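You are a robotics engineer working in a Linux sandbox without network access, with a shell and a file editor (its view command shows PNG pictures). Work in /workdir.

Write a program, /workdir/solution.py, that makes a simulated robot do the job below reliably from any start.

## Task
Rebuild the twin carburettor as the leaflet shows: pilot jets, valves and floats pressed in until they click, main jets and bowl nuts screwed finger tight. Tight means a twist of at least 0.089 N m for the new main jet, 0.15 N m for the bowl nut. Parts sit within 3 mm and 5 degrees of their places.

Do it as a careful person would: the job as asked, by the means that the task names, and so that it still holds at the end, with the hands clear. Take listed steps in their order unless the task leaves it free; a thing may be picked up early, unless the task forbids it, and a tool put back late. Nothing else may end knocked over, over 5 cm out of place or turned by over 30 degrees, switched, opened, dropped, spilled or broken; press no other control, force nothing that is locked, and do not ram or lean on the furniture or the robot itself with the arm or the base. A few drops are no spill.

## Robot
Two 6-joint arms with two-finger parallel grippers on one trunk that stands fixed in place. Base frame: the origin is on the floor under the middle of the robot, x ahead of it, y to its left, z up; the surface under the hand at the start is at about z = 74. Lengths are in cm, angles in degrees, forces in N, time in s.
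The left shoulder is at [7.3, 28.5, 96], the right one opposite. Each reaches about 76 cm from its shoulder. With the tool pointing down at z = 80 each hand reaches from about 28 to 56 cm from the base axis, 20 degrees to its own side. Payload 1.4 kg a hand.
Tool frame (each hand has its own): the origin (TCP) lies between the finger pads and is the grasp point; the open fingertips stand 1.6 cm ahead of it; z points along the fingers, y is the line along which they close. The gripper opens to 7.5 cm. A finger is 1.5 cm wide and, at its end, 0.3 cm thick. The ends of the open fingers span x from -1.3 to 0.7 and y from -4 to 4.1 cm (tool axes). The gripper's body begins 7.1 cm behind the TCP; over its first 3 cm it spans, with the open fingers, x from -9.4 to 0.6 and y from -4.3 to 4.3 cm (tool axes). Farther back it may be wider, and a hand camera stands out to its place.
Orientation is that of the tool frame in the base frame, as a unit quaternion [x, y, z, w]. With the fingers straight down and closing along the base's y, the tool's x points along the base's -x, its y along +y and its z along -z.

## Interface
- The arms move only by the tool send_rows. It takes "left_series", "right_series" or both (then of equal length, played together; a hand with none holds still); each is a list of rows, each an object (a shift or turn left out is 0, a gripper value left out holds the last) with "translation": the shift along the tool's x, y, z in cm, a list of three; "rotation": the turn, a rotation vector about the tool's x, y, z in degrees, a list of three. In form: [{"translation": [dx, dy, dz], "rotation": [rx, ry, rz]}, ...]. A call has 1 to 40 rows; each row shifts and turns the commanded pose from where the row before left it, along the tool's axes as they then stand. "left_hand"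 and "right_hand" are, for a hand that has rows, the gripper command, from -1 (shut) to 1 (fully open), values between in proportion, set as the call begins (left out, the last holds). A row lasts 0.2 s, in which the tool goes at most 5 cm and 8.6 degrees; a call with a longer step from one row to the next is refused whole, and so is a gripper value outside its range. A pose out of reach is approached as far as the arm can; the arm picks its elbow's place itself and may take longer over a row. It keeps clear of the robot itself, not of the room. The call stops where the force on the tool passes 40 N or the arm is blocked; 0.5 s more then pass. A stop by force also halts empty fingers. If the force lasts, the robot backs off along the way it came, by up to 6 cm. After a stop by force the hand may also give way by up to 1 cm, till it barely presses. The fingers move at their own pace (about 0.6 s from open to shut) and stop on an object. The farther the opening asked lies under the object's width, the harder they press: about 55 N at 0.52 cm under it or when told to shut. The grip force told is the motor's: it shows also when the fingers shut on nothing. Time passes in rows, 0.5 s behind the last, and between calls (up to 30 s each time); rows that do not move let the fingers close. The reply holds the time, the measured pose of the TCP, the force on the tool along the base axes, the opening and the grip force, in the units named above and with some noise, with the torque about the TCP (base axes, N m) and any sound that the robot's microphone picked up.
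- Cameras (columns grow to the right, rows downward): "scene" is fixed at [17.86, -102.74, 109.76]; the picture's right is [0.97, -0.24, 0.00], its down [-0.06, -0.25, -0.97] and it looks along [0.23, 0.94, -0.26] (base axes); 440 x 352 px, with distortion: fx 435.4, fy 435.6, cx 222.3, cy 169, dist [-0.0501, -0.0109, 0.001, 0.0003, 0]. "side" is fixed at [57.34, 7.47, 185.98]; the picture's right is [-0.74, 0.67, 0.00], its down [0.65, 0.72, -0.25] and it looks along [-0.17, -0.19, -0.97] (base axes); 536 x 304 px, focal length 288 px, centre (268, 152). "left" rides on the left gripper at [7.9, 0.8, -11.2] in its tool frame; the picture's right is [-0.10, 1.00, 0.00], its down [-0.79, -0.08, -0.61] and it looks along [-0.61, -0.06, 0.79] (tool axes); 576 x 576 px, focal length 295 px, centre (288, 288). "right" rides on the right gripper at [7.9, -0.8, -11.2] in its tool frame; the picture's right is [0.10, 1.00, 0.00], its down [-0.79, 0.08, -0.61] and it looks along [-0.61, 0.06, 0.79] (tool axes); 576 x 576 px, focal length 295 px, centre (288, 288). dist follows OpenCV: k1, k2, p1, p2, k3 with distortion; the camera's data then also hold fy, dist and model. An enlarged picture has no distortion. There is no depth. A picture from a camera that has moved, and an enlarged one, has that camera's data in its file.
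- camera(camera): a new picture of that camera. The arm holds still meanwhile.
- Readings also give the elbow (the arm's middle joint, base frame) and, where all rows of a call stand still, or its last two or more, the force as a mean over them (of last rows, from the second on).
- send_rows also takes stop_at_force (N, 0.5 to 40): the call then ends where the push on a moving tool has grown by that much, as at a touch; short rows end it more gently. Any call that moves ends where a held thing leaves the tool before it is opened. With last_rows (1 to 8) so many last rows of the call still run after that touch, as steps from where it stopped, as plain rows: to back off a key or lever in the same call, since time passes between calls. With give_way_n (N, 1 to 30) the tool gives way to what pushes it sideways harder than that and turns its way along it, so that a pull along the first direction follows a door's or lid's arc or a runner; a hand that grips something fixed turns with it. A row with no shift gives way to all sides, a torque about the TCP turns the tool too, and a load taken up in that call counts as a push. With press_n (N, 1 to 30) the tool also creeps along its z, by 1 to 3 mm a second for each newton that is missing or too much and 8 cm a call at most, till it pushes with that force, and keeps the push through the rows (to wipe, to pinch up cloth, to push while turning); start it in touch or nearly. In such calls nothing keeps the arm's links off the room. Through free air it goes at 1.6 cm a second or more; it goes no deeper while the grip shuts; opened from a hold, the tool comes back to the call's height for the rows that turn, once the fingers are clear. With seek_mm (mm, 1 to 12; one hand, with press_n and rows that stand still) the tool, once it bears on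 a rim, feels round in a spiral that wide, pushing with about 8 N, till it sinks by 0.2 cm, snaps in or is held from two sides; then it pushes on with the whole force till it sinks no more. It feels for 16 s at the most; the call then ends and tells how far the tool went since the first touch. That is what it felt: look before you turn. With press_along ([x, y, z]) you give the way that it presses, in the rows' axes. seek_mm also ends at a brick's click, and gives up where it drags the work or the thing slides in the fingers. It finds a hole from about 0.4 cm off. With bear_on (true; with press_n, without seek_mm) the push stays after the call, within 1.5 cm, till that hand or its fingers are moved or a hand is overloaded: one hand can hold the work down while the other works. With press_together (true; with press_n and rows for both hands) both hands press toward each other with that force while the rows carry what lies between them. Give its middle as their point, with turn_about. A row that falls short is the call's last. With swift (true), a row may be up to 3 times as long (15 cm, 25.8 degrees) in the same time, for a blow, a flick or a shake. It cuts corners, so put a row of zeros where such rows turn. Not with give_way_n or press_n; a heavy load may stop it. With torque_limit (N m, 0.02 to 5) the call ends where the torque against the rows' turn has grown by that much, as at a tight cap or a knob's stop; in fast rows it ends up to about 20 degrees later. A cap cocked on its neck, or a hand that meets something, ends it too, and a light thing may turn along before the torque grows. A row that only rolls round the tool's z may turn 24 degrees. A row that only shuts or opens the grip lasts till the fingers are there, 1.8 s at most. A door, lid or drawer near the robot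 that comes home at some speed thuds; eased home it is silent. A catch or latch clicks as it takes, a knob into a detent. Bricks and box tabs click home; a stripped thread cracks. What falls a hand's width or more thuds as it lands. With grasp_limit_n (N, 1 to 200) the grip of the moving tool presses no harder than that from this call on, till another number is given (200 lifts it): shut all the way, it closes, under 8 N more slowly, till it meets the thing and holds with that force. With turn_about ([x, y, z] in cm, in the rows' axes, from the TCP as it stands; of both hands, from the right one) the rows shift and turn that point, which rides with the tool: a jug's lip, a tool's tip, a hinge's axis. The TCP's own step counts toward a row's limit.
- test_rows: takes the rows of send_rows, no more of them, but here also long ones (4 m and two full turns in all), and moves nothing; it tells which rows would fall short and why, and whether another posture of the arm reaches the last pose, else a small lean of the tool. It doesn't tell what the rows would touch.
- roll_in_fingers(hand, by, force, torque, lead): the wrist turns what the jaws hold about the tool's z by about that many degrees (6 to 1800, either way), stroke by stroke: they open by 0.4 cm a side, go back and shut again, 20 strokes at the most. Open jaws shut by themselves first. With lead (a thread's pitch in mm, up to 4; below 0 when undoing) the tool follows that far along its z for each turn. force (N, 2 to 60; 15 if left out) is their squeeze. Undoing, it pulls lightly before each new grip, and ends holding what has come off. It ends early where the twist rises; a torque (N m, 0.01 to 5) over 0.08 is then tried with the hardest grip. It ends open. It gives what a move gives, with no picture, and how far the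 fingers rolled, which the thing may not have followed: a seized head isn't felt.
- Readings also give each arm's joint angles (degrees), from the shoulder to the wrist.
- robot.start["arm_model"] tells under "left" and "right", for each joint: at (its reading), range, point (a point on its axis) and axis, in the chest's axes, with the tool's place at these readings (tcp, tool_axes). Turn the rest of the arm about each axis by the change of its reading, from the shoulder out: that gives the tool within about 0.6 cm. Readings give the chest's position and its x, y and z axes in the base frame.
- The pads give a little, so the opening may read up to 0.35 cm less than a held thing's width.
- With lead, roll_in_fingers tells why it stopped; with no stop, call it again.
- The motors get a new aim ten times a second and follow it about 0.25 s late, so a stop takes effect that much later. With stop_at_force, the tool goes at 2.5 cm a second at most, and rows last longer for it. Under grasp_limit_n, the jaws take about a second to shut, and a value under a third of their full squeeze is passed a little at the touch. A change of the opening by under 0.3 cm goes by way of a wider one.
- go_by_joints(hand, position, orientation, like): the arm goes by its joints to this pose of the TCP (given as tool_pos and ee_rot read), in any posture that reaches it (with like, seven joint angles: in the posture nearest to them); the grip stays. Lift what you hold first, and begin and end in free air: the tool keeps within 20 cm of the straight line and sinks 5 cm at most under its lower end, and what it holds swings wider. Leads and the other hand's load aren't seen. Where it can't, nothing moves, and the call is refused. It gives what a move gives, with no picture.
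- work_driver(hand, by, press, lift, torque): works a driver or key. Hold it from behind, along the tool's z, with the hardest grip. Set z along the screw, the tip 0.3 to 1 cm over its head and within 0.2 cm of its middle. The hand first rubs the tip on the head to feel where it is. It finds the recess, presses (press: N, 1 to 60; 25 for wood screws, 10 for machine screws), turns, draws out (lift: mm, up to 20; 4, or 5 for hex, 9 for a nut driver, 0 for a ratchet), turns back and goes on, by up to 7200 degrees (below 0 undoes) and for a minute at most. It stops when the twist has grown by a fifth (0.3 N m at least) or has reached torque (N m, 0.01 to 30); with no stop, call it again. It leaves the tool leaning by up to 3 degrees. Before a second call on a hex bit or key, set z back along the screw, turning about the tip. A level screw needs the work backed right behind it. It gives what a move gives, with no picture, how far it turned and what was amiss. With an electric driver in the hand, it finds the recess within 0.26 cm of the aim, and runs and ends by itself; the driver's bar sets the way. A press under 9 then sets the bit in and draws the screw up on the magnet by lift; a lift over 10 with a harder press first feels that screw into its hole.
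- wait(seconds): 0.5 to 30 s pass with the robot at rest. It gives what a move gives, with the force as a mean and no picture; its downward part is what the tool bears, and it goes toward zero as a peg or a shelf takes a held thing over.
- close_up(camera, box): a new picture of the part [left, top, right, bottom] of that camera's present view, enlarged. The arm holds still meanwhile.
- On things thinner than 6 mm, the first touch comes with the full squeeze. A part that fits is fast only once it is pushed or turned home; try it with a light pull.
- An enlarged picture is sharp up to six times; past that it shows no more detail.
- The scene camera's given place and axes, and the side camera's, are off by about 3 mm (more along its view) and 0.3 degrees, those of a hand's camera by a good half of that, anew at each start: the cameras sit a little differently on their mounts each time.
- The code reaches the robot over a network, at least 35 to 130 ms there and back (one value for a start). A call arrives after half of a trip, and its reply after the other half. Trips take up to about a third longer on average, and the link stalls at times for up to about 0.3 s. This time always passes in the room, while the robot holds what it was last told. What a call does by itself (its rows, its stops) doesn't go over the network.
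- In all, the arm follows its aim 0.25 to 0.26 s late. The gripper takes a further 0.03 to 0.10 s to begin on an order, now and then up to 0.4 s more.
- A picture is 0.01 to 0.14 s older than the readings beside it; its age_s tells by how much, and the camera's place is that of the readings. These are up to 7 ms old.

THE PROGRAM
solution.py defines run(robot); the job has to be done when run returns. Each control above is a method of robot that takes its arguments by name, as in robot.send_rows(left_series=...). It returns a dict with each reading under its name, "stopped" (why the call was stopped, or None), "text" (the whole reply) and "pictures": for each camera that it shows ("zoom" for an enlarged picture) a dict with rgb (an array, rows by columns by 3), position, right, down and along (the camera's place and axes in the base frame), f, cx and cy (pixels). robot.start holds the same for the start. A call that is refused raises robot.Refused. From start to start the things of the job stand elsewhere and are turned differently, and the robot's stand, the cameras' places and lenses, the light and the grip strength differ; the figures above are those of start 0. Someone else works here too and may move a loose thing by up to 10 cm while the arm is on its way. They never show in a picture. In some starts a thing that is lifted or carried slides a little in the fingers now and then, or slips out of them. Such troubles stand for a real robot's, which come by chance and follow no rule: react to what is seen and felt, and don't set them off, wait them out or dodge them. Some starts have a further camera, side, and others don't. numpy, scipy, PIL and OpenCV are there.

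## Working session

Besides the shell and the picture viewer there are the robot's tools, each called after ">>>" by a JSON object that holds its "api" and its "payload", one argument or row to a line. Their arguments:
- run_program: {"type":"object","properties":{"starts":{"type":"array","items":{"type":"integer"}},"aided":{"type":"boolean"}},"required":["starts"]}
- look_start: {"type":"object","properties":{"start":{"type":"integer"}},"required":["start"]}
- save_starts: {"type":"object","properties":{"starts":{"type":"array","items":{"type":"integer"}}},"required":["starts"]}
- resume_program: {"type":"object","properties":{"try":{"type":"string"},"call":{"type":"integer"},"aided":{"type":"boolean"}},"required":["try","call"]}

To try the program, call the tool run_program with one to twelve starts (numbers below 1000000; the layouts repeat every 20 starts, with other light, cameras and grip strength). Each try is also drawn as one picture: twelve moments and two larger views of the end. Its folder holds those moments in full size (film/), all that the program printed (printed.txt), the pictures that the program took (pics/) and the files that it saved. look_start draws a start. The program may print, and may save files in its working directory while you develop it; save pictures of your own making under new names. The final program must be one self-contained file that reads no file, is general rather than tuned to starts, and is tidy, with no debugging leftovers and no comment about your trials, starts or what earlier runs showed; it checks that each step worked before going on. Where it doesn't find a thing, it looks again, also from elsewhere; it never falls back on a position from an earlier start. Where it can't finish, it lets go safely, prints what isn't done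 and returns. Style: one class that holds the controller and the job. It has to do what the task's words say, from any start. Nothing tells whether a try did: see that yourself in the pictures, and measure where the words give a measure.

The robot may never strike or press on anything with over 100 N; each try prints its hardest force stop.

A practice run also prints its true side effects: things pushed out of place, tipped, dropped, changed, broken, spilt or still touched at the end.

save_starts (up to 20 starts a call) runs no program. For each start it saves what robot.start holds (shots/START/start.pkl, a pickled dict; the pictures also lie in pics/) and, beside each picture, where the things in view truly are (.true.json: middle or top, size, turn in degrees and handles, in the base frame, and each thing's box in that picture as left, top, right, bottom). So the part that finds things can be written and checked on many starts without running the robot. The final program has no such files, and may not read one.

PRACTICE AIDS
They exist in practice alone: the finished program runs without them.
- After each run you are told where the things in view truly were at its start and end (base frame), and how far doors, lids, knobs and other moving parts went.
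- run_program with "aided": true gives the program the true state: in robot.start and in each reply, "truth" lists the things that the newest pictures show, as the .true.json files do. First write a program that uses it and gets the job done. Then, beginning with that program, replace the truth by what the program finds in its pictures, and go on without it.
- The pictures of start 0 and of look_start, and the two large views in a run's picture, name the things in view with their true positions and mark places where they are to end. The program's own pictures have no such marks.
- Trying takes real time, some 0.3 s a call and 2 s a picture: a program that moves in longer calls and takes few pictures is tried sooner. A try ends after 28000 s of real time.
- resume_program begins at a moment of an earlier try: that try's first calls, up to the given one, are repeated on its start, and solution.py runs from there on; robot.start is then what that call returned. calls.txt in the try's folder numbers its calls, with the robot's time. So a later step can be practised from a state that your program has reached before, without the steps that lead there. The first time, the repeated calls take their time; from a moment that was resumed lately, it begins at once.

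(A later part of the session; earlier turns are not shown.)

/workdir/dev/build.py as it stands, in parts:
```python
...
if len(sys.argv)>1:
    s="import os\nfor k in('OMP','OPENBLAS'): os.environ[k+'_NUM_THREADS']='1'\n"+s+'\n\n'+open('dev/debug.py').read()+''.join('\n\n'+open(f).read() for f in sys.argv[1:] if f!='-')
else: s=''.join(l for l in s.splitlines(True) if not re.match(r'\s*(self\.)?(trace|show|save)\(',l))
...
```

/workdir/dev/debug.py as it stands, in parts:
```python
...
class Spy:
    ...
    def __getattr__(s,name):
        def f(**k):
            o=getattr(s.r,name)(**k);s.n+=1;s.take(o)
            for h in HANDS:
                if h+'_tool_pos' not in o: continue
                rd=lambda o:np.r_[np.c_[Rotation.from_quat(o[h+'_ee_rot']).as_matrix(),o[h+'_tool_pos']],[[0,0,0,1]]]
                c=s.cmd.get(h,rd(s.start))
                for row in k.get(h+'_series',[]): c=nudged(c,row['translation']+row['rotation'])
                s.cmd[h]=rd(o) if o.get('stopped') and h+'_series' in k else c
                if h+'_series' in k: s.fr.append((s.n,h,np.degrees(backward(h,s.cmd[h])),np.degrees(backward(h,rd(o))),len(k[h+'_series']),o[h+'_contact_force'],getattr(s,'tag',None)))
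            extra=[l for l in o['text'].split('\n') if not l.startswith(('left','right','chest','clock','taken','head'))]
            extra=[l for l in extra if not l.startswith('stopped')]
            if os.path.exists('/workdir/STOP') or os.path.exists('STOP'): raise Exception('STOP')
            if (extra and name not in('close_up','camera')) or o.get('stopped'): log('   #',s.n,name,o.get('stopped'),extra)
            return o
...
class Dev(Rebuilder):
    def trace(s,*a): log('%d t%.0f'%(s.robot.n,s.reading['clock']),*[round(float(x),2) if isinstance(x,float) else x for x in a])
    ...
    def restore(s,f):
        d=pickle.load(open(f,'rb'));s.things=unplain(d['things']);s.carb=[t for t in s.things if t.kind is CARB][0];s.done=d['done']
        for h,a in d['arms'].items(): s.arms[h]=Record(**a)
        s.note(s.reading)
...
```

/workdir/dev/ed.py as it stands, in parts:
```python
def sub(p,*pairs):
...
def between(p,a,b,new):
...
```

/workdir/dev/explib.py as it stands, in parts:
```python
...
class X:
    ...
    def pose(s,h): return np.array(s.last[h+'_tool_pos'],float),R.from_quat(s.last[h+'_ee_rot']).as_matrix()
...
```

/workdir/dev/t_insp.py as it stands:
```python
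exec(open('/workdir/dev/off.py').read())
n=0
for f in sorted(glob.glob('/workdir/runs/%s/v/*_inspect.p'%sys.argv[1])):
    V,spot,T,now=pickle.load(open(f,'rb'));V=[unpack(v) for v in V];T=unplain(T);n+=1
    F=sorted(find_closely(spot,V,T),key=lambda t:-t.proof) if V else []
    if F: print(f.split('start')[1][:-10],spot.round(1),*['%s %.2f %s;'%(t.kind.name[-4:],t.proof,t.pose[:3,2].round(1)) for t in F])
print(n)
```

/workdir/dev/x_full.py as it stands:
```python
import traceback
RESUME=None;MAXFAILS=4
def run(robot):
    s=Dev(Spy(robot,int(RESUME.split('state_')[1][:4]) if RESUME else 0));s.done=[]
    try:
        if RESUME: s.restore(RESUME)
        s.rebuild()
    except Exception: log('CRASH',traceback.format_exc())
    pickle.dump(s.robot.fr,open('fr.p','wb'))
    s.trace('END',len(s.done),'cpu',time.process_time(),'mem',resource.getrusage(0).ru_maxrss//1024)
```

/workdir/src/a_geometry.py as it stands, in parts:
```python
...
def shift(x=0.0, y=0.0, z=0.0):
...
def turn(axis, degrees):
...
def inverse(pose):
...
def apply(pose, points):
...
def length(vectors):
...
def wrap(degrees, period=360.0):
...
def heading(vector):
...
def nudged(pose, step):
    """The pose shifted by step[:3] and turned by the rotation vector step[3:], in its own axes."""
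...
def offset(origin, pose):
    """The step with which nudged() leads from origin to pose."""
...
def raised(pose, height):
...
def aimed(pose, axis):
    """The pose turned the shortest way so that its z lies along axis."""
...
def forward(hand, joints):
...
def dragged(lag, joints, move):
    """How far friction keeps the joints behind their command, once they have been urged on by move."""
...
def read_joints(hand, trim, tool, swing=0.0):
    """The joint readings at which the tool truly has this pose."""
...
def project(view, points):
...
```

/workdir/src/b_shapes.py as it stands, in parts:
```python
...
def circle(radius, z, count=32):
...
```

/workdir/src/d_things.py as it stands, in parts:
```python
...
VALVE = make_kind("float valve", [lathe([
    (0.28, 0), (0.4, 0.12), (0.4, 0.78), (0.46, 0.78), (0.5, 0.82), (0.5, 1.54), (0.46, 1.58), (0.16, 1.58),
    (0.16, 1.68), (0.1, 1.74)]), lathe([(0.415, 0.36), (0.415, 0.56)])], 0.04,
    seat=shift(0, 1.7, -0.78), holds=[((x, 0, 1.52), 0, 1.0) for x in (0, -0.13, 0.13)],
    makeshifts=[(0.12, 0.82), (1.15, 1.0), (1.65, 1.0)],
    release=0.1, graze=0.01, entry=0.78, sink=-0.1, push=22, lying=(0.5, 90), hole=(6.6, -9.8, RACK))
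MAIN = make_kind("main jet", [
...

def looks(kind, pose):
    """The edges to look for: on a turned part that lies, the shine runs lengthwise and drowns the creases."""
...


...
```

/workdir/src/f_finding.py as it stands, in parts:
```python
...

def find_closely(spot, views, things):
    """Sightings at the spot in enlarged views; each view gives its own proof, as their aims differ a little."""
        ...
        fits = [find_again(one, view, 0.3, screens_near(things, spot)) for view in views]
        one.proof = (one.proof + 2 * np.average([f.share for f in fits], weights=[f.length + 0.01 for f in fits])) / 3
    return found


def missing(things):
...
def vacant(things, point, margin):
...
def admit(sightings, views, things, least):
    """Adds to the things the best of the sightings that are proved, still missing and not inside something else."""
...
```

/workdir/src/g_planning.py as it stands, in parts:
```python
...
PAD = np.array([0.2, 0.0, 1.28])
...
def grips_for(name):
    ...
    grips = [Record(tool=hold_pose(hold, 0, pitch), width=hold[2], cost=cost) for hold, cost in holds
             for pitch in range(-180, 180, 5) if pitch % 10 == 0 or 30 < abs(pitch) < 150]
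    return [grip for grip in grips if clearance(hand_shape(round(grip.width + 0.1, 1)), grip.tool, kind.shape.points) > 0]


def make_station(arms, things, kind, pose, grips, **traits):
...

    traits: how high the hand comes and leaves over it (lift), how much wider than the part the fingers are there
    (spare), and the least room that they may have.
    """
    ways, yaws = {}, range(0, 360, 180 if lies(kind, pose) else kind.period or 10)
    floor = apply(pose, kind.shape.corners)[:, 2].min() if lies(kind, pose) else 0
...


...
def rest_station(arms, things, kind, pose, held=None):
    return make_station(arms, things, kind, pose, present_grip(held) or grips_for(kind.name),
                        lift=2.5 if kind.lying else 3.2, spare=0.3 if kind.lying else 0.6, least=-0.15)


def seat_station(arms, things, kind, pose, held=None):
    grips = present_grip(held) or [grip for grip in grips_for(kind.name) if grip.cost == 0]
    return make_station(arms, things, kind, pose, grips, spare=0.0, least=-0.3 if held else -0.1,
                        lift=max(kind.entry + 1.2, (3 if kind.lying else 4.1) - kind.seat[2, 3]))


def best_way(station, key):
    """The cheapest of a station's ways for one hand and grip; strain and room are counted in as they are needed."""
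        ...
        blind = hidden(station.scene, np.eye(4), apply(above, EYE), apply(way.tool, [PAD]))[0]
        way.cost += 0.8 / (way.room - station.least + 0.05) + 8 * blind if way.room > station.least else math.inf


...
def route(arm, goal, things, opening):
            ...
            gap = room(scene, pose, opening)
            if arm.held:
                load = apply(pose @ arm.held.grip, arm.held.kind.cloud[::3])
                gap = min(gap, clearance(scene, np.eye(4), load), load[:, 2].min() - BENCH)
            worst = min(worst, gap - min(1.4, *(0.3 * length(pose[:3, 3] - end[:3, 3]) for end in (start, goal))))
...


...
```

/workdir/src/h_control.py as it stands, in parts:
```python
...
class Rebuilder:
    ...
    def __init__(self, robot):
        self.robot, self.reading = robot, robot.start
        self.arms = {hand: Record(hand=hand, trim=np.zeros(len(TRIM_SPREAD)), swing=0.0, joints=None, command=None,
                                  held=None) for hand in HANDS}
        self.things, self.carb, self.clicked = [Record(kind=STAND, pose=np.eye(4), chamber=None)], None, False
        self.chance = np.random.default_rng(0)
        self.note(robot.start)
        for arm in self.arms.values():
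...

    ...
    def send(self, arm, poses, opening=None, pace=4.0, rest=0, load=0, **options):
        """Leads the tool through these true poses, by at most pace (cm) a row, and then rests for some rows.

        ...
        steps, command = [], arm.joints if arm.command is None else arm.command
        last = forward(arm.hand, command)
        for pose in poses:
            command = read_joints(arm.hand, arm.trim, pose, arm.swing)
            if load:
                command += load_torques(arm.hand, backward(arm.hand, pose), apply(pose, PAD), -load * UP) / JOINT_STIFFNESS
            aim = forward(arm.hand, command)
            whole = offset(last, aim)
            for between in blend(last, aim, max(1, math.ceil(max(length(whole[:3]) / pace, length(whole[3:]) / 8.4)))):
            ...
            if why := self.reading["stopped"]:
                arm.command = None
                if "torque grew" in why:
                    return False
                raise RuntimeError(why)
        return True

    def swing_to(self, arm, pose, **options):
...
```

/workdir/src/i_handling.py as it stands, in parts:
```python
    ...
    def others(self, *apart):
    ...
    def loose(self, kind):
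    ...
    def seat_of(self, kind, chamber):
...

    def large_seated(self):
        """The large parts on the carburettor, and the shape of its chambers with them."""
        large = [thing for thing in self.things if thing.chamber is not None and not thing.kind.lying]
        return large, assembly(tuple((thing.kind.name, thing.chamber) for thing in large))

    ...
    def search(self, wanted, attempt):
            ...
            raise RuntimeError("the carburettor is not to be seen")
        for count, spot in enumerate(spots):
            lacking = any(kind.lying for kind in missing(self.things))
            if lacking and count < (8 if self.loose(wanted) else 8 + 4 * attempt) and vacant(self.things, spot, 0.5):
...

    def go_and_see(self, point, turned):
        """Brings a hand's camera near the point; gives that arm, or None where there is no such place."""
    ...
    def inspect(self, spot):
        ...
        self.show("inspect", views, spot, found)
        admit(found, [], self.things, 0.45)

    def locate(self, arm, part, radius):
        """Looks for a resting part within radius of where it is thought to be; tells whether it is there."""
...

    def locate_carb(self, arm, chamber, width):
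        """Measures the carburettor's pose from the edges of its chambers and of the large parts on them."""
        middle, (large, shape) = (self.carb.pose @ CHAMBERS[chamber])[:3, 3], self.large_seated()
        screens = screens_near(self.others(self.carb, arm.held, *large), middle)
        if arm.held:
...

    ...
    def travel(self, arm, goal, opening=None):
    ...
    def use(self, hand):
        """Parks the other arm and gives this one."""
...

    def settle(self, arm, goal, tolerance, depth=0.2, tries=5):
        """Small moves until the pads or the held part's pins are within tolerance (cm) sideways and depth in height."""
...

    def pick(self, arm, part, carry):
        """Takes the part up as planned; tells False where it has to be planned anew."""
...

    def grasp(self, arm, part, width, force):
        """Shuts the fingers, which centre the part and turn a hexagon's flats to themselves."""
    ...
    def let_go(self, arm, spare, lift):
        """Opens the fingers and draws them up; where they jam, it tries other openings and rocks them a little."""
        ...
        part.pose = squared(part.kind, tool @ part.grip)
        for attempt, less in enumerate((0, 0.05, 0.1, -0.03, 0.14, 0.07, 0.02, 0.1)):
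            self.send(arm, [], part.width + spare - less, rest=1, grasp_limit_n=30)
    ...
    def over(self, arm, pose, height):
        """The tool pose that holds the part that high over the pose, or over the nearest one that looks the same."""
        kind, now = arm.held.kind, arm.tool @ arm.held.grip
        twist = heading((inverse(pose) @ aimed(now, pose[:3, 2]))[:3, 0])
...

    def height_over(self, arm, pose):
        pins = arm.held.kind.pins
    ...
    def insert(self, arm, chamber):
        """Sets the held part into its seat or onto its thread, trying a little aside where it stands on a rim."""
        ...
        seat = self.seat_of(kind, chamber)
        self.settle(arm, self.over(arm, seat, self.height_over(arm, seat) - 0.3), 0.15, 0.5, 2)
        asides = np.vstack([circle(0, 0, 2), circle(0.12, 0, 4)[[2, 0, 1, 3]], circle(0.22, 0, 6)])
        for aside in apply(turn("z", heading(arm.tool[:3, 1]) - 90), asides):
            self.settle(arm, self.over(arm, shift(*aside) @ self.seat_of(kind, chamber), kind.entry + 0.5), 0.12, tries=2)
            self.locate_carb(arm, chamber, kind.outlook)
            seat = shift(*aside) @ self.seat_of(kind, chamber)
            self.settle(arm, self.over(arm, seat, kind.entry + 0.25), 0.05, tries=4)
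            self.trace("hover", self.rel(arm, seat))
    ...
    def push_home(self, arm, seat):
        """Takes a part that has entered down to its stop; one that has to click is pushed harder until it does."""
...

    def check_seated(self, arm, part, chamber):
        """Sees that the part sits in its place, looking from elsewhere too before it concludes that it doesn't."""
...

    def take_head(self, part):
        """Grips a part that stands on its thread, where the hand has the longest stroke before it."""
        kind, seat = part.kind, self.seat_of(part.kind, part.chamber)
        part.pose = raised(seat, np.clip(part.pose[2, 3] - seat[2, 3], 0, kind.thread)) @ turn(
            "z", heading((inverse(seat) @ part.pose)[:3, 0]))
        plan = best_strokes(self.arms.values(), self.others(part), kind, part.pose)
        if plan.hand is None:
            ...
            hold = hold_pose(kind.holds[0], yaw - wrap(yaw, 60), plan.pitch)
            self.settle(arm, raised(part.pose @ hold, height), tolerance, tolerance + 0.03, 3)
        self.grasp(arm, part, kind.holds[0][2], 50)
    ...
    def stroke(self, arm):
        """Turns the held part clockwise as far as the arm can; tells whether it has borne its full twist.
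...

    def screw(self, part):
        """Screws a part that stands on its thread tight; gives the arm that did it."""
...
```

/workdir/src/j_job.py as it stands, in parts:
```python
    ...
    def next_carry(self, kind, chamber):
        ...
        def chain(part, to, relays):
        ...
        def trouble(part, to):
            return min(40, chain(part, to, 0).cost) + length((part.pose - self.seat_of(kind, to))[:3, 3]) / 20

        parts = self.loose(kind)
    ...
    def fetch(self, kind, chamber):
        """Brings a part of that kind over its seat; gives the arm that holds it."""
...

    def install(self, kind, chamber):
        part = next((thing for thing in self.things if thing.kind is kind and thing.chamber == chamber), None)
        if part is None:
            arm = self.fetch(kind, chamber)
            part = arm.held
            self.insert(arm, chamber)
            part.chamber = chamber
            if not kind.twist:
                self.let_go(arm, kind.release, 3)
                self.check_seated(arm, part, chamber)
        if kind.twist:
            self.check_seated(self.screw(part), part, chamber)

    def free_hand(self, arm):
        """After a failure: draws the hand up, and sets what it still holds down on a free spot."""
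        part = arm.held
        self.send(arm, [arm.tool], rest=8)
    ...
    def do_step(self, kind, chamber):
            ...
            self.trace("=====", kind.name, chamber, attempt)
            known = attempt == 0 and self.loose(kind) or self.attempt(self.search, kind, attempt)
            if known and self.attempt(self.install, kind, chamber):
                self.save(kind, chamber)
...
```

View /workdir/pics/m.jpg

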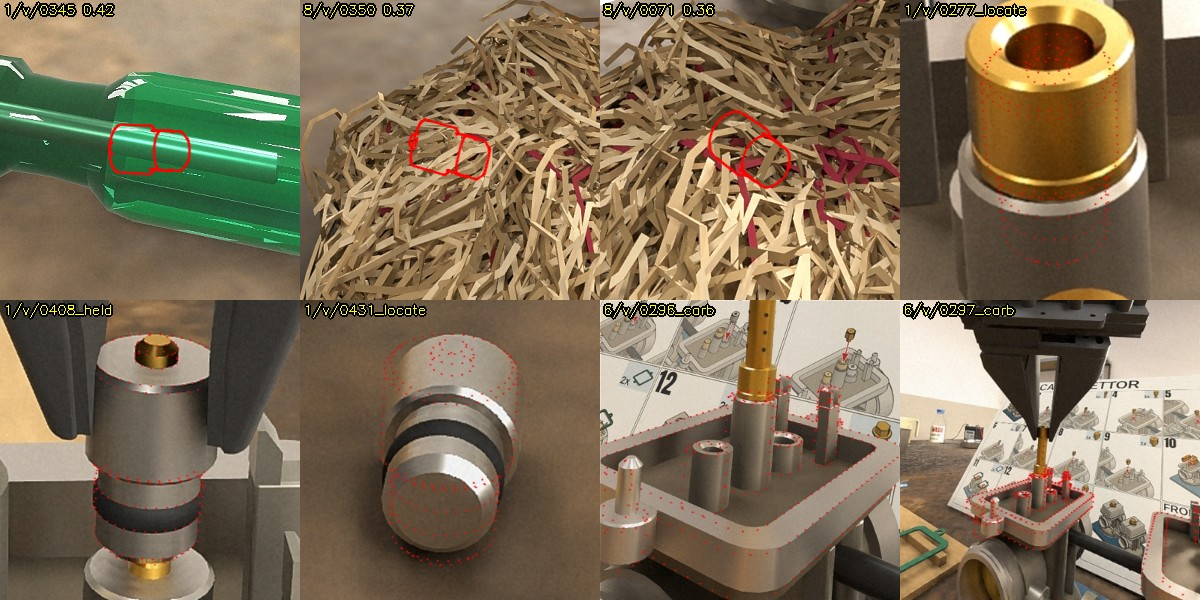

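```bash
cd /workdir && python - <<'E'
exec(open('dev/ed.py').read())
sub('src/f_finding.py',("def find_closely(",'''def shows_ring(view, pose):
    """Whether the black sealing ring of a valve with this pose is to be seen."""
    def brightness(radius, z):
        points = apply(pose, circle(radius, z))
        pixels = project(view, points[np.argsort(length(points - view.pose[:3, 3]))[:11]])
        return cv2.remap(view.rgb, pixels[None].astype(np.float32), None, cv2.INTER_LINEAR)[0].mean(1)

    ring = min((brightness(0.415, z) for z in (0.38, 0.46, 0.54)), key=np.sum)
    return np.mean(ring < 0.65 * np.minimum(brightness(0.4, 0.2), brightness(0.5, 1.2))) > 0.6


def find_closely('''),
("for f in fits])) / 3\n","for f in fits])) / 3\n        if one.kind is VALVE:\n            one.proof += 0.1 if any(shows_ring(view, f.pose) for view, f in zip(views, fits)) else -0.06\n"))
sub('src/h_control.py',("command=None,\n                                  held=None)","command=None,\n                                  lag=np.zeros(6), held=None)"),
("        self.chance = np.random.default_rng(0)\n","        self.chance, self.inspected = np.random.default_rng(0), []\n"),
("        last = forward(arm.hand, command)\n","        last = forward(arm.hand, command + arm.lag)\n"),
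("            command = read_joints(arm.hand, arm.trim, pose, arm.swing)\n","            before, command = command, read_joints(arm.hand, arm.trim, pose, arm.swing)\n"),
("            aim = forward(arm.hand, command)\n","            arm.lag = dragged(arm.lag, command, 3 * (command - before))\n            aim = forward(arm.hand, command + arm.lag)\n"),
("                arm.command = None\n","                arm.command, arm.lag = None, np.zeros(6)\n"),
("                raise RuntimeError(why)\n","                raise RuntimeError(why)\n        arm.lag = dragged(arm.lag, command, 0.4 * (command - arm.joints))\n"))
between('src/i_handling.py','    def settle(','    def pick(','''    def settle(self, arm, goal, tolerance, depth=0.2):
        """Small moves until the pads or the held part's pins are within tolerance (cm) sideways and depth in height.

        Each move lands a little at random, so the demand is eased from one to the next.
        """
        marks, wound = apply(arm.held.grip, arm.held.kind.pins) if arm.held else PAD[None], np.zeros(6)
        for attempt in itertools.count():
            errors, ease = apply(goal, marks) - apply(arm.tool, marks), 0.015 * max(0, attempt - 1)
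            if length(errors[:, :2]).max() < tolerance + ease and abs(errors[:, 2]).max() < depth + ease:
                self.trace("settled", attempt, errors[0])
                return
            if attempt > 12 or length((forward(arm.hand, arm.joints + wound) - arm.read)[:3, 3]) > 2:
                arm.command = arm.joints + wound
                raise RuntimeError("something holds the hand up")
            aim = nudged(arm.tool, offset(arm.tool, goal) * (0.85 if attempt else 1))
            self.send(arm, [aim], pace=0.6)
            wound += read_joints(arm.hand, arm.trim, aim, arm.swing) - arm.joints

''')
sub('src/i_handling.py',("0.15, 0.5, 2)","0.15, 0.5)"),("0.12, tries=2)","0.12)"),("0.05, tries=4)","0.05)"),("tolerance + 0.03, 3)","tolerance + 0.03)"),
("enumerate((0, 0.05, 0.1, -0.03, 0.14, 0.07, 0.02, 0.1))","enumerate((0, -0.05, 0.05, -0.12, 0.09, 0.14, -0.2, 0.07))"),
("""        for count, spot in enumerate(spots):
""","""        ranks = [rank + 5 * sum(length(spot - old) < 1.5 for old in self.inspected) for rank, spot in enumerate(spots)]
        for count, spot in enumerate(spots[i] for i in np.argsort(ranks)):
"""),
("        admit(found, [], self.things, 0.45)\n","        admit(found, [], self.things, 0.46)\n        self.inspected += [spot] if vacant(self.things, spot, 0.5) else []\n"))
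between('src/i_handling.py','    def check_seated(','    def take_head(','''    def check_seated(self, arm, part):
        """Sees that the part sits in its place, looking from elsewhere too before it concludes that it doesn't.

        One that merely stands too high stays assigned to its chamber; one that is farther off counts as loose again.
        """
        kind, chamber, error = part.kind, part.chamber, np.zeros(6)
        for turned in (None, -45, 45):
            arm = arm if turned is None else self.go_and_see(apply(part.pose, (0, 0, kind.height + 0.3)), turned)
            if arm:
                self.locate_carb(arm, chamber, kind.outlook + 3, part)
                part.pose = seat = self.own_seat(part)
                if self.locate(arm, part, 0.8):
                    error = offset(seat @ shift(*kind.middle), part.pose @ shift(*kind.middle))
                    self.trace("SEATED?", error)
                    if length(error[:3]) < 0.3 and length(error[3:5]) < 5 and not (kind.push and error[2] > 0.15):
                        part.pose = seat
                        return
        part.pose = nudged(self.own_seat(part) @ shift(*kind.middle), error) @ shift(*-kind.middle)
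        part.chamber = chamber if length(error[:2]) < 0.3 and length(error[3:5]) < 8 else None
        raise RuntimeError(f"the {kind.name} does not sit in its place")

    def press_again(self, part):
        """Grips a part that stands too high in its seat and pushes it home once more; gives the arm that holds it."""
        kind, self.clicked = part.kind, False
        station = seat_station(self.arms.values(), self.others(part), kind, self.own_seat(part))
        way = min((best_way(station, key) for key in station.ways), key=lambda way: way.cost)
        if way.cost == math.inf:
            raise RuntimeError(f"no hand has room to press the {kind.name}")
        arm, hold, proud = self.use(way.arm.hand), inverse(station.pose) @ way.tool, (part.pose - station.pose)[2, 3]
        self.travel(arm, raised(way.tool, station.lift), way.width + max(0.35, kind.release))
        for height, tolerance in ((0.9, 0.12), (0, 0.07)):
            self.locate_carb(arm, part.chamber, kind.outlook + 3, part)
            self.settle(arm, raised(self.own_seat(part) @ hold, proud + height), tolerance, tolerance + 0.03)
        self.grasp(arm, part, way.width, kind.squeeze)
        self.push_home(arm, self.own_seat(part))
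        return arm

''')
sub('src/i_handling.py',("""        kind, seat = part.kind, self.seat_of(part.kind, part.chamber)
        part.pose = raised(seat, np.clip(part.pose[2, 3] - seat[2, 3], 0, kind.thread)) @ turn(
            "z", heading((inverse(seat) @ part.pose)[:3, 0]))
""","""        kind, seat = part.kind, self.own_seat(part)
        part.pose = raised(seat, np.clip(part.pose[2, 3] - seat[2, 3], 0, kind.thread))
"""),
("    def large_seated(self):\n        \"\"\"The large parts on the carburettor, and the shape of its chambers with them.\"\"\"\n        large = [thing for thing in self.things if",
'''    def own_seat(self, part):
        """The seat of a part that is in its chamber, turned about its axis as the part is."""
        return twisted_like(part.kind, self.seat_of(part.kind, part.chamber), part.pose)

    def large_seated(self, *apart):
        """The large parts on the carburettor, and the shape of its chambers with them."""
        large = [thing for thing in self.others(*apart) if'''),
("def locate_carb(self, arm, chamber, width):","def locate_carb(self, arm, chamber, width, *unproved):"),("[:3, 3], self.large_seated()\n","[:3, 3], self.large_seated(*unproved)\n"))
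between('src/i_handling.py','        kind, now = arm.held.kind, arm.tool @ arm.held.grip','    def height_over','''        grip = arm.held.grip
        return raised(twisted_like(arm.held.kind, pose, arm.tool @ grip) @ inverse(grip), height)

''')
sub('src/d_things.py',("def looks(",'''def twisted_like(kind, pose, other):
    """The pose, turned about its axis as near to the other as will do just as well for that kind."""
    twist = heading((inverse(pose) @ aimed(other, pose[:3, 2]))[:3, 0])
    return pose @ turn("z", twist - wrap(twist, kind.period) if kind.period >= 180 else twist)


def looks('''))
between('src/j_job.py','    def install(','    def free_hand(','''    def install(self, kind, chamber):
        part = next((thing for thing in self.things if thing.kind is kind and thing.chamber == chamber), None)
        if part is None:
            arm = self.fetch(kind, chamber)
            part = arm.held
            self.insert(arm, chamber)
            part.chamber = chamber
        else:
            arm = self.take_head(part) if kind.twist else self.press_again(part)
        if kind.twist:
            arm = self.screw(arm)
        else:
            self.let_go(arm, kind.release, 3)
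        self.check_seated(arm, part)

''')
between('src/i_handling.py','    def screw(',None,'''    def screw(self, arm):
        """Screws the held part, which stands on its thread, tight; gives the arm that made the last stroke."""
        part = arm.held
        for _ in range(30):
            tight = self.stroke(arm)
            self.let_go(arm, 1.2, 1.6)
            if tight:
                return arm
            arm = self.take_head(part)
        raise RuntimeError(f"the {part.kind.name} does not get tight")
''')
sub('src/j_job.py',("        if arm.held:\n            station, way","        if arm.held:\n            self.attempt(self.locate_held, arm)\n            station, way"),
("""            known = attempt == 0 and self.loose(kind) or self.attempt(self.search, kind, attempt)
            if known and self.attempt""","""            count = sum(thing.kind is kind for thing in self.things)
            known = count == 2 and attempt % 3 < 2 if attempt else count > chamber
            if (known or self.attempt(self.search, kind, attempt)) and self.attempt"""),
("            return min(40, chain(part, to, 0).cost) + length((part.pose - self.seat_of(kind, to))[:3, 3]) / 20\n","            distance = length((part.pose - self.seat_of(kind, to))[:3, 3])\n            return min(40, chain(part, to, 0).cost) + distance / 20 - 100 * (distance < 5 and to == chamber)\n"))
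sub('src/g_planning.py',("\n             for pitch in range(-180, 180, 5) if pitch % 10 == 0 or 30 < abs(pitch) < 150]","\n             for pitch in range(-180, 180, 5) if pitch % 10 == 0 or 30 < abs(pitch) < 150 or kind is VALVE]"),
("least=-0.15)","least=-0.15, blind=30)"),("spare=0.0, least=-0.3 if held else -0.1,","spare=0.1, least=-kind.graze * (3 if held else 1), blind=1.5,"),
("+ 8 * blind if","+ station.blind * blind if"),("(spare), and the least room that they may have.","(spare), the least room that they may have, and the cost of not seeing the place from over it (blind)."),
("kind.period or 10)","kind.period or (5 if len(grips) == 1 else 10))"))
sub('src/d_things.py',("release=0.1, graze","release=0.14, graze"))
sub('dev/debug.py',("if not l.startswith('stopped')]","if not l.startswith(('stopped','stops so'))]"),("s.arms[h]=Record(**a)","s.arms[h]=Record(**{'lag':np.zeros(6),**a})"))
E
python dev/build.py dev/x_full.py; python dev/lint.py; (python dev/t_insp.py '023_*' | grep alve | sed 's/  */ /g;s/\b0\././g' | cut -c1-110; python dev/t_plan.py 0 1 2 3 5 6 7 8 9) > /tmp/o1 & python dev/t_plan.py 10 11 12 13 14 15 16 17 18 19 >/tmp/o2; wait; cat /tmp/o1 /tmp/o2 | sed 's/\b0\././g'
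```

```text
1970 lines
unused START
unused __getattr__
unused from_truth
unused yaw_of
1/v/0337 [ 63. -49.2 74.6] alve .27 [.8 .6 . ];
1/v/0345 [ 60.9 -51. 74.6] alve .36 [ .9 .4 -.3]; alve .29 [.8 .5 . ];
19/v/0067 [43.5 30.6 74.6] alve .68 [ .9 -.5 . ]; alve .68 [ .9 -.5 . ]; alve .68 [ .9 -.5 . ]; jet .32 [ .8 -
19/v/0363 [43.8 30.9 74.6] alve .68 [ .9 -.5 . ]; alve .68 [ .9 -.5 . ]; alve .64 [ .8 -.5 .2];
8/v/0071 [ 70.8 -34.8 74.6] alve .30 [1. .2 . ]; alve .26 [ 1. -.1 -. ];
8/v/0079 [ 29.4 -51.3 74.6] alve .58 [-.1 1. .1]; alve .57 [-.1 1. .1];
8/v/0087 [ 69. -28.8 74.6] alve .28 [ .5 -.9 -. ]; alve .27 [ .7 -.7 -.1]; alve .24 [ .4 -.9 -.1]; alve .23 [ 
8/v/0342 [ 29.4 -51.3 74.6] alve .64 [-.1 1. .1]; alve .64 [-.1 1. .1];
8/v/0350 [ 66. -24.3 74.6] alve .31 [.6 .8 . ]; alve .30 [ .8 .6 -.1]; alve .26 [ .8 .6 -.2];
8/v/0364 [ 58.5 -59.4 74.6] alve .25 [ .8 .5 -. ];
8/v/0424 [ 66.9 -31.2 74.6] alve .26 [ .2 -1. . ];
8/v/0434 [ 29.4 -51.3 74.6] alve .66 [-.1 1. . ];
0: T5,4 P6,4 V8,6 M8,6 F24[l31/.86>30/.91@.0 r20/.95>20/.19@10.1],6 G10,7 B8,4 N6,4 29s
1: T5,4 P4,4 V8,7 M7,5 F22[l10/.92>10/1.01@.0 l20/.95>20/.19@10.1],5 G7,7 B5,4 N4,4 28s
2: T4,5 P4,5 V6,8 M6,7 F5,8 G7,7 B4,5 N3,6 25s
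3: T9,5 P8,5 V14,8 M9,6 F11,21[l10/1.01>10/1.01@.0 r20/.95>20/.19@10.0] G11,7 B10,5 N8,4 21s
5: T7,5 P5,4 V9,7 M8,5 F8,5 G9,7 B7,4 N4,4 27s
6: T16[r51/.04>-35/-.01@10.1],5 P6,5 V13,10 M9,7 F13,7 G11,7 B11,5 N6,5 19s
7: T4,4 P4,4 V7,6 M6,6 F5,6 G7,7 B4,5 N4,4 27s
8: T5,4 P5,4 V33[r40/.04>-50/.58@3.4 r10/1.10>10/.11@10.1],7 M6,6 F8,5 G7,7 B4,5 N4,5 37s
9: T6,5 P4,4 V7,6 M6,5 F21[l20/.94>20/.50@.0 r20/.50>20/.17@10.0],6 G7,7 B5,5 N4,3 31s
10: T4,5 P4,4 V7,8 M7,6 F5,6 G7,7 B5,5 N3,41[r-45/.97>52/.46@1.7 r-33/.77>50/.14@11.8] 37s
11: T6,4 P4,4 V33[r35/.12>-55/.51@3.4 r10/1.13>10/.11@10.1],6 M7,6 F7,5 G8,7 B6,4 N4,4 31s
12: T4,4 P4,17[l-30/-.02>60/.05@10.2] V6,6 M5,5 F20[r10/1.05>10/1.12@.8 r10/1.12>10/.24@10.0],8 G7,7 B7,5 N6,3 29s
13: T5,4 P4,4 V7,7 M7,6 F14,21[l-10/.73>-10/.98@.0 r10/1.01>10/.24@10.1] G7,7 B5,4 N3,3 25s
14: T7,4 P7,4 V7,7 M8,6 F19[l10/.79>10/1.01@.0 r20/.95>20/.17@10.0],18[r10/1.07>10/1.01@.0 l10/1.01>10/.25@10.0] G8,7 B6,5 N6,4 22s
15: T5,4 P5,4 V39[r10/.15>10/.24@.5 l-20/.13>70/.04@10.0],6 M7,6 F6,6 G7,7 B5,4 N4,12[r-34/.66>50/.14@11.8] 44s
16: T4,4 P4,4 V7,44[r10/.09>10/.12@.5 l-30/.12>60/.03@10.0] M6,7 F6,5 G7,7 B4,4 N3,3 46s
17: T7,6 P6,5 V11,37[r10/.24>10/.29@1.3 r-25/.17>65/.04@10.1] M9,8 F7,8 G9,9 B6,7 N6,6 44s
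18: T4,4 P4,4 V7,7 M6,7 F6,22[l-10/.58>-10/.98@.0 r10/1.01>10/.24@10.1] G7,7 B5,4 N3,9 30s
19: T33[r1/.25>1/.45@1.2 r46/.18>-40/-.02@10.1],7 P4,35[l0/.25>20/.12@.4 r50/.12>-40/-.02@10.2] V7,44[l35/.12>35/.12@.5 l-35/.12>55/.10@10.0] M5,9 F4,21[l11/1.02>10/1.01@.0 l20/.95>20/.17@10.0] G7,8 B6,6 N13[r-26/.38>60/.15@11.7],6 24s
```

```bash
cd /workdir && sed -i 's/spare=0.1, least=-kind.graze/spare=0.2, least=-kind.graze/' src/g_planning.py && python dev/t_plan.py 15 3 > /tmp/o1 & cd /workdir; sleep 1; python dev/t_plan.py 17 6 | sed 's/\b0\././g'; wait; cat /tmp/o1| sed 's/\b0\././g'; python dev/build.py dev/x_full.py
```

```text
17: T7,5 P6,5 V9,43[r10/.24>10/.26@1.3 r-40/.14>50/.00@10.1] M9,8 F7,8 G8,8 B6,7 N6,6 52s
6: T16[r51/.04>-35/.03@10.1],5 P6,5 V11,9 M9,7 F13,7 G11,7 B11,5 N6,5 17s
15: T5,4 P5,5 V45[r5/.17>5/.27@.5 r-35/.12>55/-.00@10.0],8 M7,6 F6,6 G7,6 B5,4 N4,12[r-34/.66>50/.14@11.8] 57s
3: T8,5 P8,5 V12,8 M9,6 F11,21[l10/1.01>10/1.01@.0 r20/.95>20/.19@10.0] G11,7 B10,5 N8,4 21s
1970 lines
```

>>> {"api": "run_program", "payload": {
  "starts": [1,6,10,11,12,15,17],
  "aided": true
}}

```text
start 1: the program ran to its end; ended at 1556 s after 1020 calls; force stops 0; side effects: none; picture: runs/026_start1/film.png
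truly, at the start (base frame, cm): twin carburettor middle [47.2, -1.5, 80.2], turned -98.0 degrees; emulsion tube middle [26.4, 2.2, 75.6], turned 69.0 degrees; bowl gasket middle [47.8, 19.0, 75.9], turned -90.0 degrees; carburettor bowl middle [51.7, 35.6, 76.3], turned -177.0 degrees; emulsion tube middle [26.9, 12.8, 75.6], turned -176.0 degrees; bowl gasket middle [47.8, -31.0, 75.9], turned -90.0 degrees; carburettor bowl middle [47.8, -21.0, 76.5], turned -90.0 degrees; new main jet middle [32.2, 26.2, 77.5], turned -90.0 degrees; new pilot jet middle [27.7, 34.6, 75.1], turned -110.0 degrees; float valve middle [31.4, 5.9, 74.9], turned 146.0 degrees; carburettor float middle [40.3, 29.9, 76.0], turned 29.0 degrees; bowl nut middle [29.3, -3.9, 75.9], turned 84.0 degrees; new main jet middle [32.2, -23.8, 77.5], turned -90.0 degrees; new pilot jet middle [37.0, -13.9, 75.1], turned 106.0 degrees; float valve middle [26.7, -32.1, 74.9], turned -56.0 degrees; carburettor float middle [31.7, -43.4, 75.2], turned -136.0 degrees
truly, at the end (base frame, cm): twin carburettor middle [47.2, -1.5, 80.2], turned -98.0 degrees; emulsion tube middle [46.5, -7.0, 85.7], turned 71.0 degrees; bowl gasket middle [48.0, 4.0, 84.9], turned -99.0 degrees; carburettor bowl middle [48.0, 3.9, 86.7], turned 81.0 degrees; emulsion tube middle [48.0, 3.9, 85.7], turned -121.0 degrees; bowl gasket middle [46.4, -7.0, 84.9], turned -98.0 degrees; carburettor bowl middle [46.4, -7.0, 86.7], turned -98.0 degrees; new main jet middle [48.0, 3.9, 87.4], turned 20.0 degrees; new pilot jet middle [46.3, 4.2, 85.3], turned 108.0 degrees; float valve middle [49.7, 3.7, 85.0], turned 159.0 degrees; carburettor float middle [48.3, 3.9, 85.2], turned -98.0 degrees; bowl nut middle [48.0,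 3.9, 87.7], turned 117.0 degrees; new main jet middle [46.4, -7.0, 87.4], turned 82.0 degrees; new pilot jet middle [44.7, -6.7, 85.3], turned -151.0 degrees; carburettor float middle [46.7, -7.0, 85.2], turned -98.0 degrees; bowl nut middle [46.4, -7.0, 87.7], turned 179.0 degrees
The carburettor is rebuilt.

start 6: the program ran to its end; ended at 1371 s after 897 calls; force stops 0; side effects: none; picture: runs/026_start6/film.png
truly, at the start (base frame, cm): twin carburettor middle [55.6, -11.5, 80.2], turned -92.0 degrees; emulsion tube middle [39.5, 2.1, 74.5], turned 155.0 degrees; bowl gasket middle [52.8, 9.0, 75.9], turned -90.0 degrees; carburettor bowl middle [52.6, 30.8, 75.7], turned -131.0 degrees; emulsion tube middle [41.8, -20.9, 75.6], turned -61.0 degrees; bowl gasket middle [52.8, -41.0, 75.9], turned -90.0 degrees; carburettor bowl middle [40.2, -49.4, 76.2], turned -169.0 degrees; new main jet middle [37.2, 16.2, 77.5], turned -90.0 degrees; new pilot jet middle [32.8, -0.2, 75.1], turned 56.0 degrees; float valve middle [48.2, 15.5, 75.7], turned 95.0 degrees; carburettor float middle [35.4, 30.3, 75.2], turned -171.0 degrees; bowl nut middle [41.4, -0.3, 75.9], turned -127.0 degrees; new main jet middle [37.2, -33.8, 77.5], turned -90.0 degrees; new pilot jet middle [31.8, -35.6, 75.1], turned 71.0 degrees; float valve middle [46.7, -49.5, 74.9], turned 135.0 degrees; carburettor float middle [39.6, -12.7, 75.2], turned -164.0 degrees
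truly, at the end (base frame, cm): twin carburettor middle [55.4, -11.4, 80.2], turned -91.0 degrees; emulsion tube middle [31.0, 9.2, 74.5], turned -148.0 degrees; bowl gasket middle [55.5, -5.9, 84.9], turned -91.0 degrees; carburettor bowl middle [55.5, -5.9, 86.7], turned -92.0 degrees; bowl gasket middle [55.3, -16.9, 84.9], turned -91.0 degrees; carburettor bowl middle [55.3, -16.8, 86.7], turned -91.0 degrees; new main jet middle [55.5, -5.9, 87.4], turned -92.0 degrees; float valve middle [57.2, -5.9, 84.8], turned 74.0 degrees; carburettor float middle [55.7, -5.9, 85.2], turned -91.0 degrees; bowl nut middle [41.3, -0.3, 75.9], turned -129.0 degrees; carburettor float middle [55.5, -16.9, 85.2], turned -91.0 degrees; bowl nut middle [33.9, -28.3, 75.9], turned -43.0 degrees; carburettor parts board middle [46.9, 14.1, 75.7], turned -90.0 degrees; fallen leaf middle [35.5, 44.2, 74.2], turned -125.0 degrees; carburettor leaflet middle [74.5, -2.5, 87.3], turned -89.0 degrees; fallen leaf middle [42.0, 53.0, 74.2], turned 153.0 degrees
Setback: stopped in row 10 (right hand): the arm was blocked (hand on something outside); the commanded pose is now the measured one
Setback: the float valve is not seen in the hand
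Setback: the float valve did not stay where it was put
Setback: stopped in row 3 (right hand): the held thing left the tool; the commanded pose is now the measured one

start 10: the program ran to its end; ended at 1587 s after 1038 calls; force stops 0; side effects: none; picture: runs/026_start10/film.png
truly, at the start (base frame, cm): twin carburettor middle [46.2, 0.5, 80.2], turned -89.0 degrees; emulsion tube middle [37.8, 20.9, 76.4], turned -87.0 degrees; bowl gasket middle [47.8, 19.0, 75.9], turned -90.0 degrees; carburettor bowl middle [50.6, 36.4, 76.3], turned 9.0 degrees; emulsion tube middle [50.5, -25.0, 76.4], turned 57.0 degrees; bowl gasket middle [47.8, -31.0, 75.9], turned -90.0 degrees; carburettor bowl middle [47.8, -17.4, 76.5], turned 93.0 degrees; new main jet middle [32.2, 26.2, 77.5], turned -90.0 degrees; new pilot jet middle [28.2, 37.8, 75.1], turned -158.0 degrees; float valve middle [36.8, 26.4, 75.7], turned -31.0 degrees; carburettor float middle [35.8, 39.9, 75.2], turned -123.0 degrees; bowl nut middle [32.5, -1.9, 75.9], turned -152.0 degrees; new main jet middle [32.2, -23.8, 77.5], turned -90.0 degrees; new pilot jet middle [26.2, 4.9, 75.1], turned 155.0 degrees; float valve middle [29.8, -7.7, 74.9], turned 108.0 degrees; carburettor float middle [48.1, -44.0, 75.2], turned -163.0 degrees
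truly, at the end (base frame, cm): twin carburettor middle [46.2, 0.5, 80.2], turned -89.0 degrees; emulsion tube middle [46.1, 6.0, 85.7], turned -101.0 degrees; bowl gasket middle [46.2, 6.0, 84.9], turned -89.0 degrees; carburettor bowl middle [46.1, 6.0, 86.7], turned -90.0 degrees; emulsion tube middle [46.2, -5.0, 85.7], turned 158.0 degrees; bowl gasket middle [46.3, -5.0, 84.9], turned -89.0 degrees; carburettor bowl middle [46.3, -5.0, 86.7], turned 91.0 degrees; new main jet middle [46.1, 6.0, 87.4], turned -100.0 degrees; new pilot jet middle [44.3, 6.0, 85.3], turned 56.0 degrees; float valve middle [47.8, 6.0, 84.9], turned -110.0 degrees; carburettor float middle [46.4, 6.0, 85.2], turned -89.0 degrees; bowl nut middle [46.1, 6.0, 87.7], turned -111.0 degrees; new pilot jet middle [44.5, -5.0, 85.3], turned 174.0 degrees; float valve middle [48.0, -5.0, 84.9], turned 101.0 degrees; carburettor float middle [46.5, -5.0, 85.2], turned -89.0 degrees; bowl nut middle [37.2, -23.6, 75.9], turned 161.0 degrees
Setback: something holds the hand up
Setback: stopped in row 7 (right hand): the arm was blocked (forearm on something outside); the commanded pose is now the measured one
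Setback: something holds the hand up
Setback: stopped in row 7 (right hand): the arm was blocked (forearm on something outside); the commanded pose is now the measured one

start 11: the program ran to its end; ended at 814 s after 430 calls; force stops 0; side effects: none; picture: runs/026_start11/film.png
truly, at the start (base frame, cm): twin carburettor middle [43.4, -11.0, 80.2], turned -86.0 degrees; emulsion tube middle [21.3, 26.7, 75.6], turned -16.0 degrees; bowl gasket middle [46.0, 12.9, 75.9], turned -91.0 degrees; carburettor bowl middle [46.2, 22.9, 76.5], turned -91.0 degrees; emulsion tube middle [21.7, -50.3, 75.6], turned 79.0 degrees; bowl gasket middle [43.9, -40.7, 75.9], turned -89.0 degrees; carburettor bowl middle [43.7, -30.7, 76.5], turned -89.0 degrees; new main jet middle [30.6, 20.4, 77.5], turned -91.0 degrees; new pilot jet middle [22.6, -12.7, 75.1], turned -107.0 degrees; float valve middle [26.9, -4.4, 74.9], turned -134.0 degrees; carburettor float middle [42.5, 30.8, 75.5], turned -6.0 degrees; bowl nut middle [26.6, 0.1, 75.9], turned -15.0 degrees; new main jet middle [28.2, -33.8, 77.5], turned -89.0 degrees; new pilot jet middle [23.3, -38.9, 75.1], turned -18.0 degrees; float valve middle [29.3, -50.1, 74.5], turned 1.0 degrees; carburettor float middle [33.5, -35.9, 76.0], turned -95.0 degrees
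truly, at the end (base frame, cm): twin carburettor middle [43.4, -11.0, 80.2], turned -86.0 degrees; emulsion tube middle [43.1, -5.5, 85.7], turned 28.0 degrees; bowl gasket middle [46.0, 12.9, 75.9], turned -91.0 degrees; carburettor bowl middle [46.2, 22.9, 76.5], turned -91.0 degrees; emulsion tube middle [43.8, -16.5, 85.7], turned 114.0 degrees; bowl gasket middle [43.9, -40.7, 75.9], turned -89.0 degrees; carburettor bowl middle [43.7, -30.7, 76.5], turned -89.0 degrees; new main jet middle [30.6, 20.4, 77.5], turned -91.0 degrees; new pilot jet middle [41.2, -5.6, 85.3], turned -110.0 degrees; float valve middle [44.7, -5.3, 84.8], turned 174.0 degrees; carburettor float middle [42.5, 30.8, 75.5], turned -6.0 degrees; bowl nut middle [26.6, 0.1, 75.9], turned -15.0 degrees; new main jet middle [28.2, -33.8, 77.5], turned -89.0 degrees; float valve middle [29.3, -50.1, 74.5], turned 1.0 degrees; carburettor float middle [33.5, -35.9, 76.0], turned -95.0 degrees; bowl nut middle [31.7, -20.9, 75.9], turned -1.0 degrees
Setback: the float valve is not where it was
Setback: the float valve is not where it was
Setback: the float valve is not where it was
Setback: the float valve is not where it was

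start 12: the program ran to its end; ended at 405 s after 237 calls; force stops 0; side effects: none; picture: runs/026_start12/film.png
truly, at the start (base frame, cm): twin carburettor middle [41.3, -14.3, 80.2], turned -93.0 degrees; emulsion tube middle [23.0, -11.9, 75.6], turned -53.0 degrees; bowl gasket middle [42.8, 4.0, 75.9], turned -90.0 degrees; carburettor bowl middle [42.6, 23.5, 76.2], turned -178.0 degrees; emulsion tube middle [21.0, -39.2, 75.6], turned 174.0 degrees; bowl gasket middle [42.8, -46.0, 75.9], turned -90.0 degrees; carburettor bowl middle [27.6, -22.9, 75.7], turned 170.0 degrees; new main jet middle [27.2, 11.2, 77.5], turned -90.0 degrees; new pilot jet middle [30.3, 3.0, 75.2], turned -70.0 degrees; float valve middle [28.0, -3.3, 74.9], turned -81.0 degrees; carburettor float middle [27.8, 21.2, 75.5], turned 2.0 degrees; bowl nut middle [35.8, 28.7, 75.9], turned -113.0 degrees; new main jet middle [27.2, -38.8, 77.5], turned -90.0 degrees; new pilot jet middle [39.0, -28.9, 75.1], turned 7.0 degrees; float valve middle [36.7, -40.6, 75.7], turned -173.0 degrees; carburettor float middle [42.2, -35.2, 76.0], turned 121.0 degrees
truly, at the end (base frame, cm): twin carburettor middle [41.3, -14.3, 80.2], turned -93.0 degrees; emulsion tube middle [41.6, -8.7, 85.7], turned -96.0 degrees; bowl gasket middle [43.2, 4.4, 75.9], turned -82.0 degrees; carburettor bowl middle [43.1, 23.6, 75.7], turned -172.0 degrees; bowl gasket middle [42.8, -46.0, 75.9], turned -90.0 degrees; carburettor bowl middle [27.6, -22.9, 75.7], turned 170.0 degrees; new main jet middle [27.7, 11.8, 77.5], turned -95.0 degrees; new pilot jet middle [30.0, 3.1, 75.2], turned -73.0 degrees; float valve middle [28.0, -3.3, 74.9], turned -81.0 degrees; carburettor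 float middle [28.0, 21.6, 75.6], turned -1.0 degrees; bowl nut middle [35.8, 28.7, 75.9], turned -113.0 degrees; new main jet middle [27.2, -38.8, 77.5], turned -90.0 degrees; new pilot jet middle [39.0, -28.9, 75.1], turned 7.0 degrees; float valve middle [36.7, -40.6, 75.7], turned -173.0 degrees; carburettor float middle [42.2, -35.2, 76.0], turned 121.0 degrees; bowl nut middle [28.4, -55.0, 75.9], turned -131.0 degrees
Setback: the fingers missed the pilot jet
Setback: the fingers missed the pilot jet
Setback: the fingers missed the pilot jet
Setback: the fingers missed the pilot jet

start 15: the program ran to its end; ended at 2106 s after 1269 calls; force stops 0; side effects: none; picture: runs/026_start15/film.png
truly, at the start (base frame, cm): twin carburettor middle [45.1, -5.5, 80.2], turned -86.0 degrees; emulsion tube middle [45.8, 32.7, 75.6], turned 116.0 degrees; bowl gasket middle [47.8, 14.0, 75.9], turned -90.0 degrees; carburettor bowl middle [36.5, 31.9, 76.2], turned 82.0 degrees; emulsion tube middle [28.2, -33.7, 75.6], turned 93.0 degrees; bowl gasket middle [49.5, -36.6, 75.9], turned -90.0 degrees; carburettor bowl middle [47.1, -24.5, 76.5], turned -61.0 degrees; new main jet middle [32.2, 21.2, 77.5], turned -90.0 degrees; new pilot jet middle [47.5, 8.6, 75.1], turned 112.0 degrees; float valve middle [29.0, 1.1, 74.9], turned -47.0 degrees; carburettor float middle [51.9, 28.8, 75.7], turned -90.0 degrees; bowl nut middle [48.5, 20.8, 76.7], turned 153.0 degrees; new main jet middle [33.9, -29.3, 77.5], turned -90.0 degrees; new pilot jet middle [51.2, -42.3, 75.1], turned -116.0 degrees; float valve middle [30.0, -39.1, 74.5], turned 145.0 degrees; carburettor float middle [31.0, -11.9, 75.2], turned -160.0 degrees
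truly, at the end (base frame, cm): twin carburettor middle [45.1, -5.5, 80.2], turned -86.0 degrees; emulsion tube middle [44.7, 0.0, 85.7], turned 144.0 degrees; bowl gasket middle [44.7, -0.1, 84.9], turned -86.0 degrees; carburettor bowl middle [44.7, 0.0, 86.7], turned 94.0 degrees; bowl gasket middle [45.5, -11.0, 84.9], turned -86.0 degrees; carburettor bowl middle [45.5, -11.0, 86.7], turned -86.0 degrees; new main jet middle [44.7, 0.0, 87.4], turned -35.0 degrees; new pilot jet middle [42.9, -0.1, 85.3], turned 54.0 degrees; carburettor float middle [45.0, 0.0, 85.2], turned -86.0 degrees; bowl nut middle [44.7, 0.0, 87.7], turned 71.0 degrees; carburettor float middle [45.7, -11.0, 85.2], turned -86.0 degrees; bowl nut middle [45.5, -11.0, 87.7], turned 14.0 degrees; fallen leaf middle [30.5, 49.2, 74.2], turned -125.0 degrees; fallen leaf middle [37.0, 58.0, 74.2], turned 153.0 degrees; carburettor parts board middle [43.7, -31.5, 75.7], turned -90.0 degrees; carburettor parts board middle [42.0, 19.0, 75.7], turned -90.0 degrees
Setback: the float valve is not seen in the hand
Setback: stopped in row 5 (left hand): the held thing left the tool; the commanded pose is now the measured one
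Setback: no bowl nut is to be seen
The carburettor is rebuilt.

start 17: the program ran to its end; ended at 1205 s after 576 calls; force stops 0; side effects: cb bank is still touched; picture: runs/026_start17/film.png
truly, at the start (base frame, cm): twin carburettor middle [53.8, 3.6, 80.2], turned -109.0 degrees; emulsion tube middle [49.1, 43.8, 75.6], turned 9.0 degrees; bowl gasket middle [52.8, 24.0, 75.9], turned -90.0 degrees; carburettor bowl middle [40.2, 49.1, 75.7], turned -174.0 degrees; emulsion tube middle [55.7, -13.0, 76.4], turned 168.0 degrees; bowl gasket middle [52.8, -26.0, 75.9], turned -90.0 degrees; carburettor bowl middle [40.1, -40.2, 75.7], turned -145.0 degrees; new main jet middle [37.2, 31.2, 77.5], turned -90.0 degrees; new pilot jet middle [33.9, 33.1, 75.1], turned -146.0 degrees; float valve middle [33.1, 28.5, 74.9], turned -79.0 degrees; carburettor float middle [35.7, 14.4, 75.2], turned -172.0 degrees; bowl nut middle [37.0, 7.4, 75.9], turned -157.0 degrees; new main jet middle [37.2, -18.8, 77.5], turned -90.0 degrees; new pilot jet middle [33.2, 7.6, 75.1], turned -116.0 degrees; float valve middle [32.6, -25.8, 74.5], turned 92.0 degrees; carburettor float middle [34.9, -1.1, 75.2], turned -173.0 degrees
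truly, at the end (base frame, cm): twin carburettor middle [53.8, 3.6, 80.2], turned -109.0 degrees; emulsion tube middle [55.6, 8.9, 85.7], turned -104.0 degrees; bowl gasket middle [52.8, 24.0, 75.9], turned -90.0 degrees; carburettor bowl middle [40.2, 49.1, 75.7], turned -174.0 degrees; bowl gasket middle [52.8, -26.0, 75.9], turned -90.0 degrees; carburettor bowl middle [40.1, -40.2, 75.7], turned -145.0 degrees; new main jet middle [37.2, 31.2, 77.5], turned -90.0 degrees; new pilot jet middle [53.9, 9.4, 85.3], turned 119.0 degrees; float valve middle [57.2, 8.2, 84.9], turned -95.0 degrees; carburettor float middle [35.7, 14.4, 75.2], turned -172.0 degrees; bowl nut middle [37.0, 7.4, 75.9], turned -157.0 degrees; new main jet middle [37.2, -18.8, 77.5], turned -90.0 degrees; new pilot jet middle [50.3, -1.0, 85.3], turned -142.0 degrees; float valve middle [42.0, -19.2, 75.3], turned 2.0 degrees; carburettor float middle [34.9, -1.1, 75.2], turned -173.0 degrees; bowl nut middle [33.1, -30.8, 75.9], turned -91.0 degrees
Setback: no float valve is to be seen
Setback: stopped in row 3 (right hand): the arm was blocked; the commanded pose is now the measured one
Setback: the float valve is not where it was
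Setback: the float valve is not where it was
```

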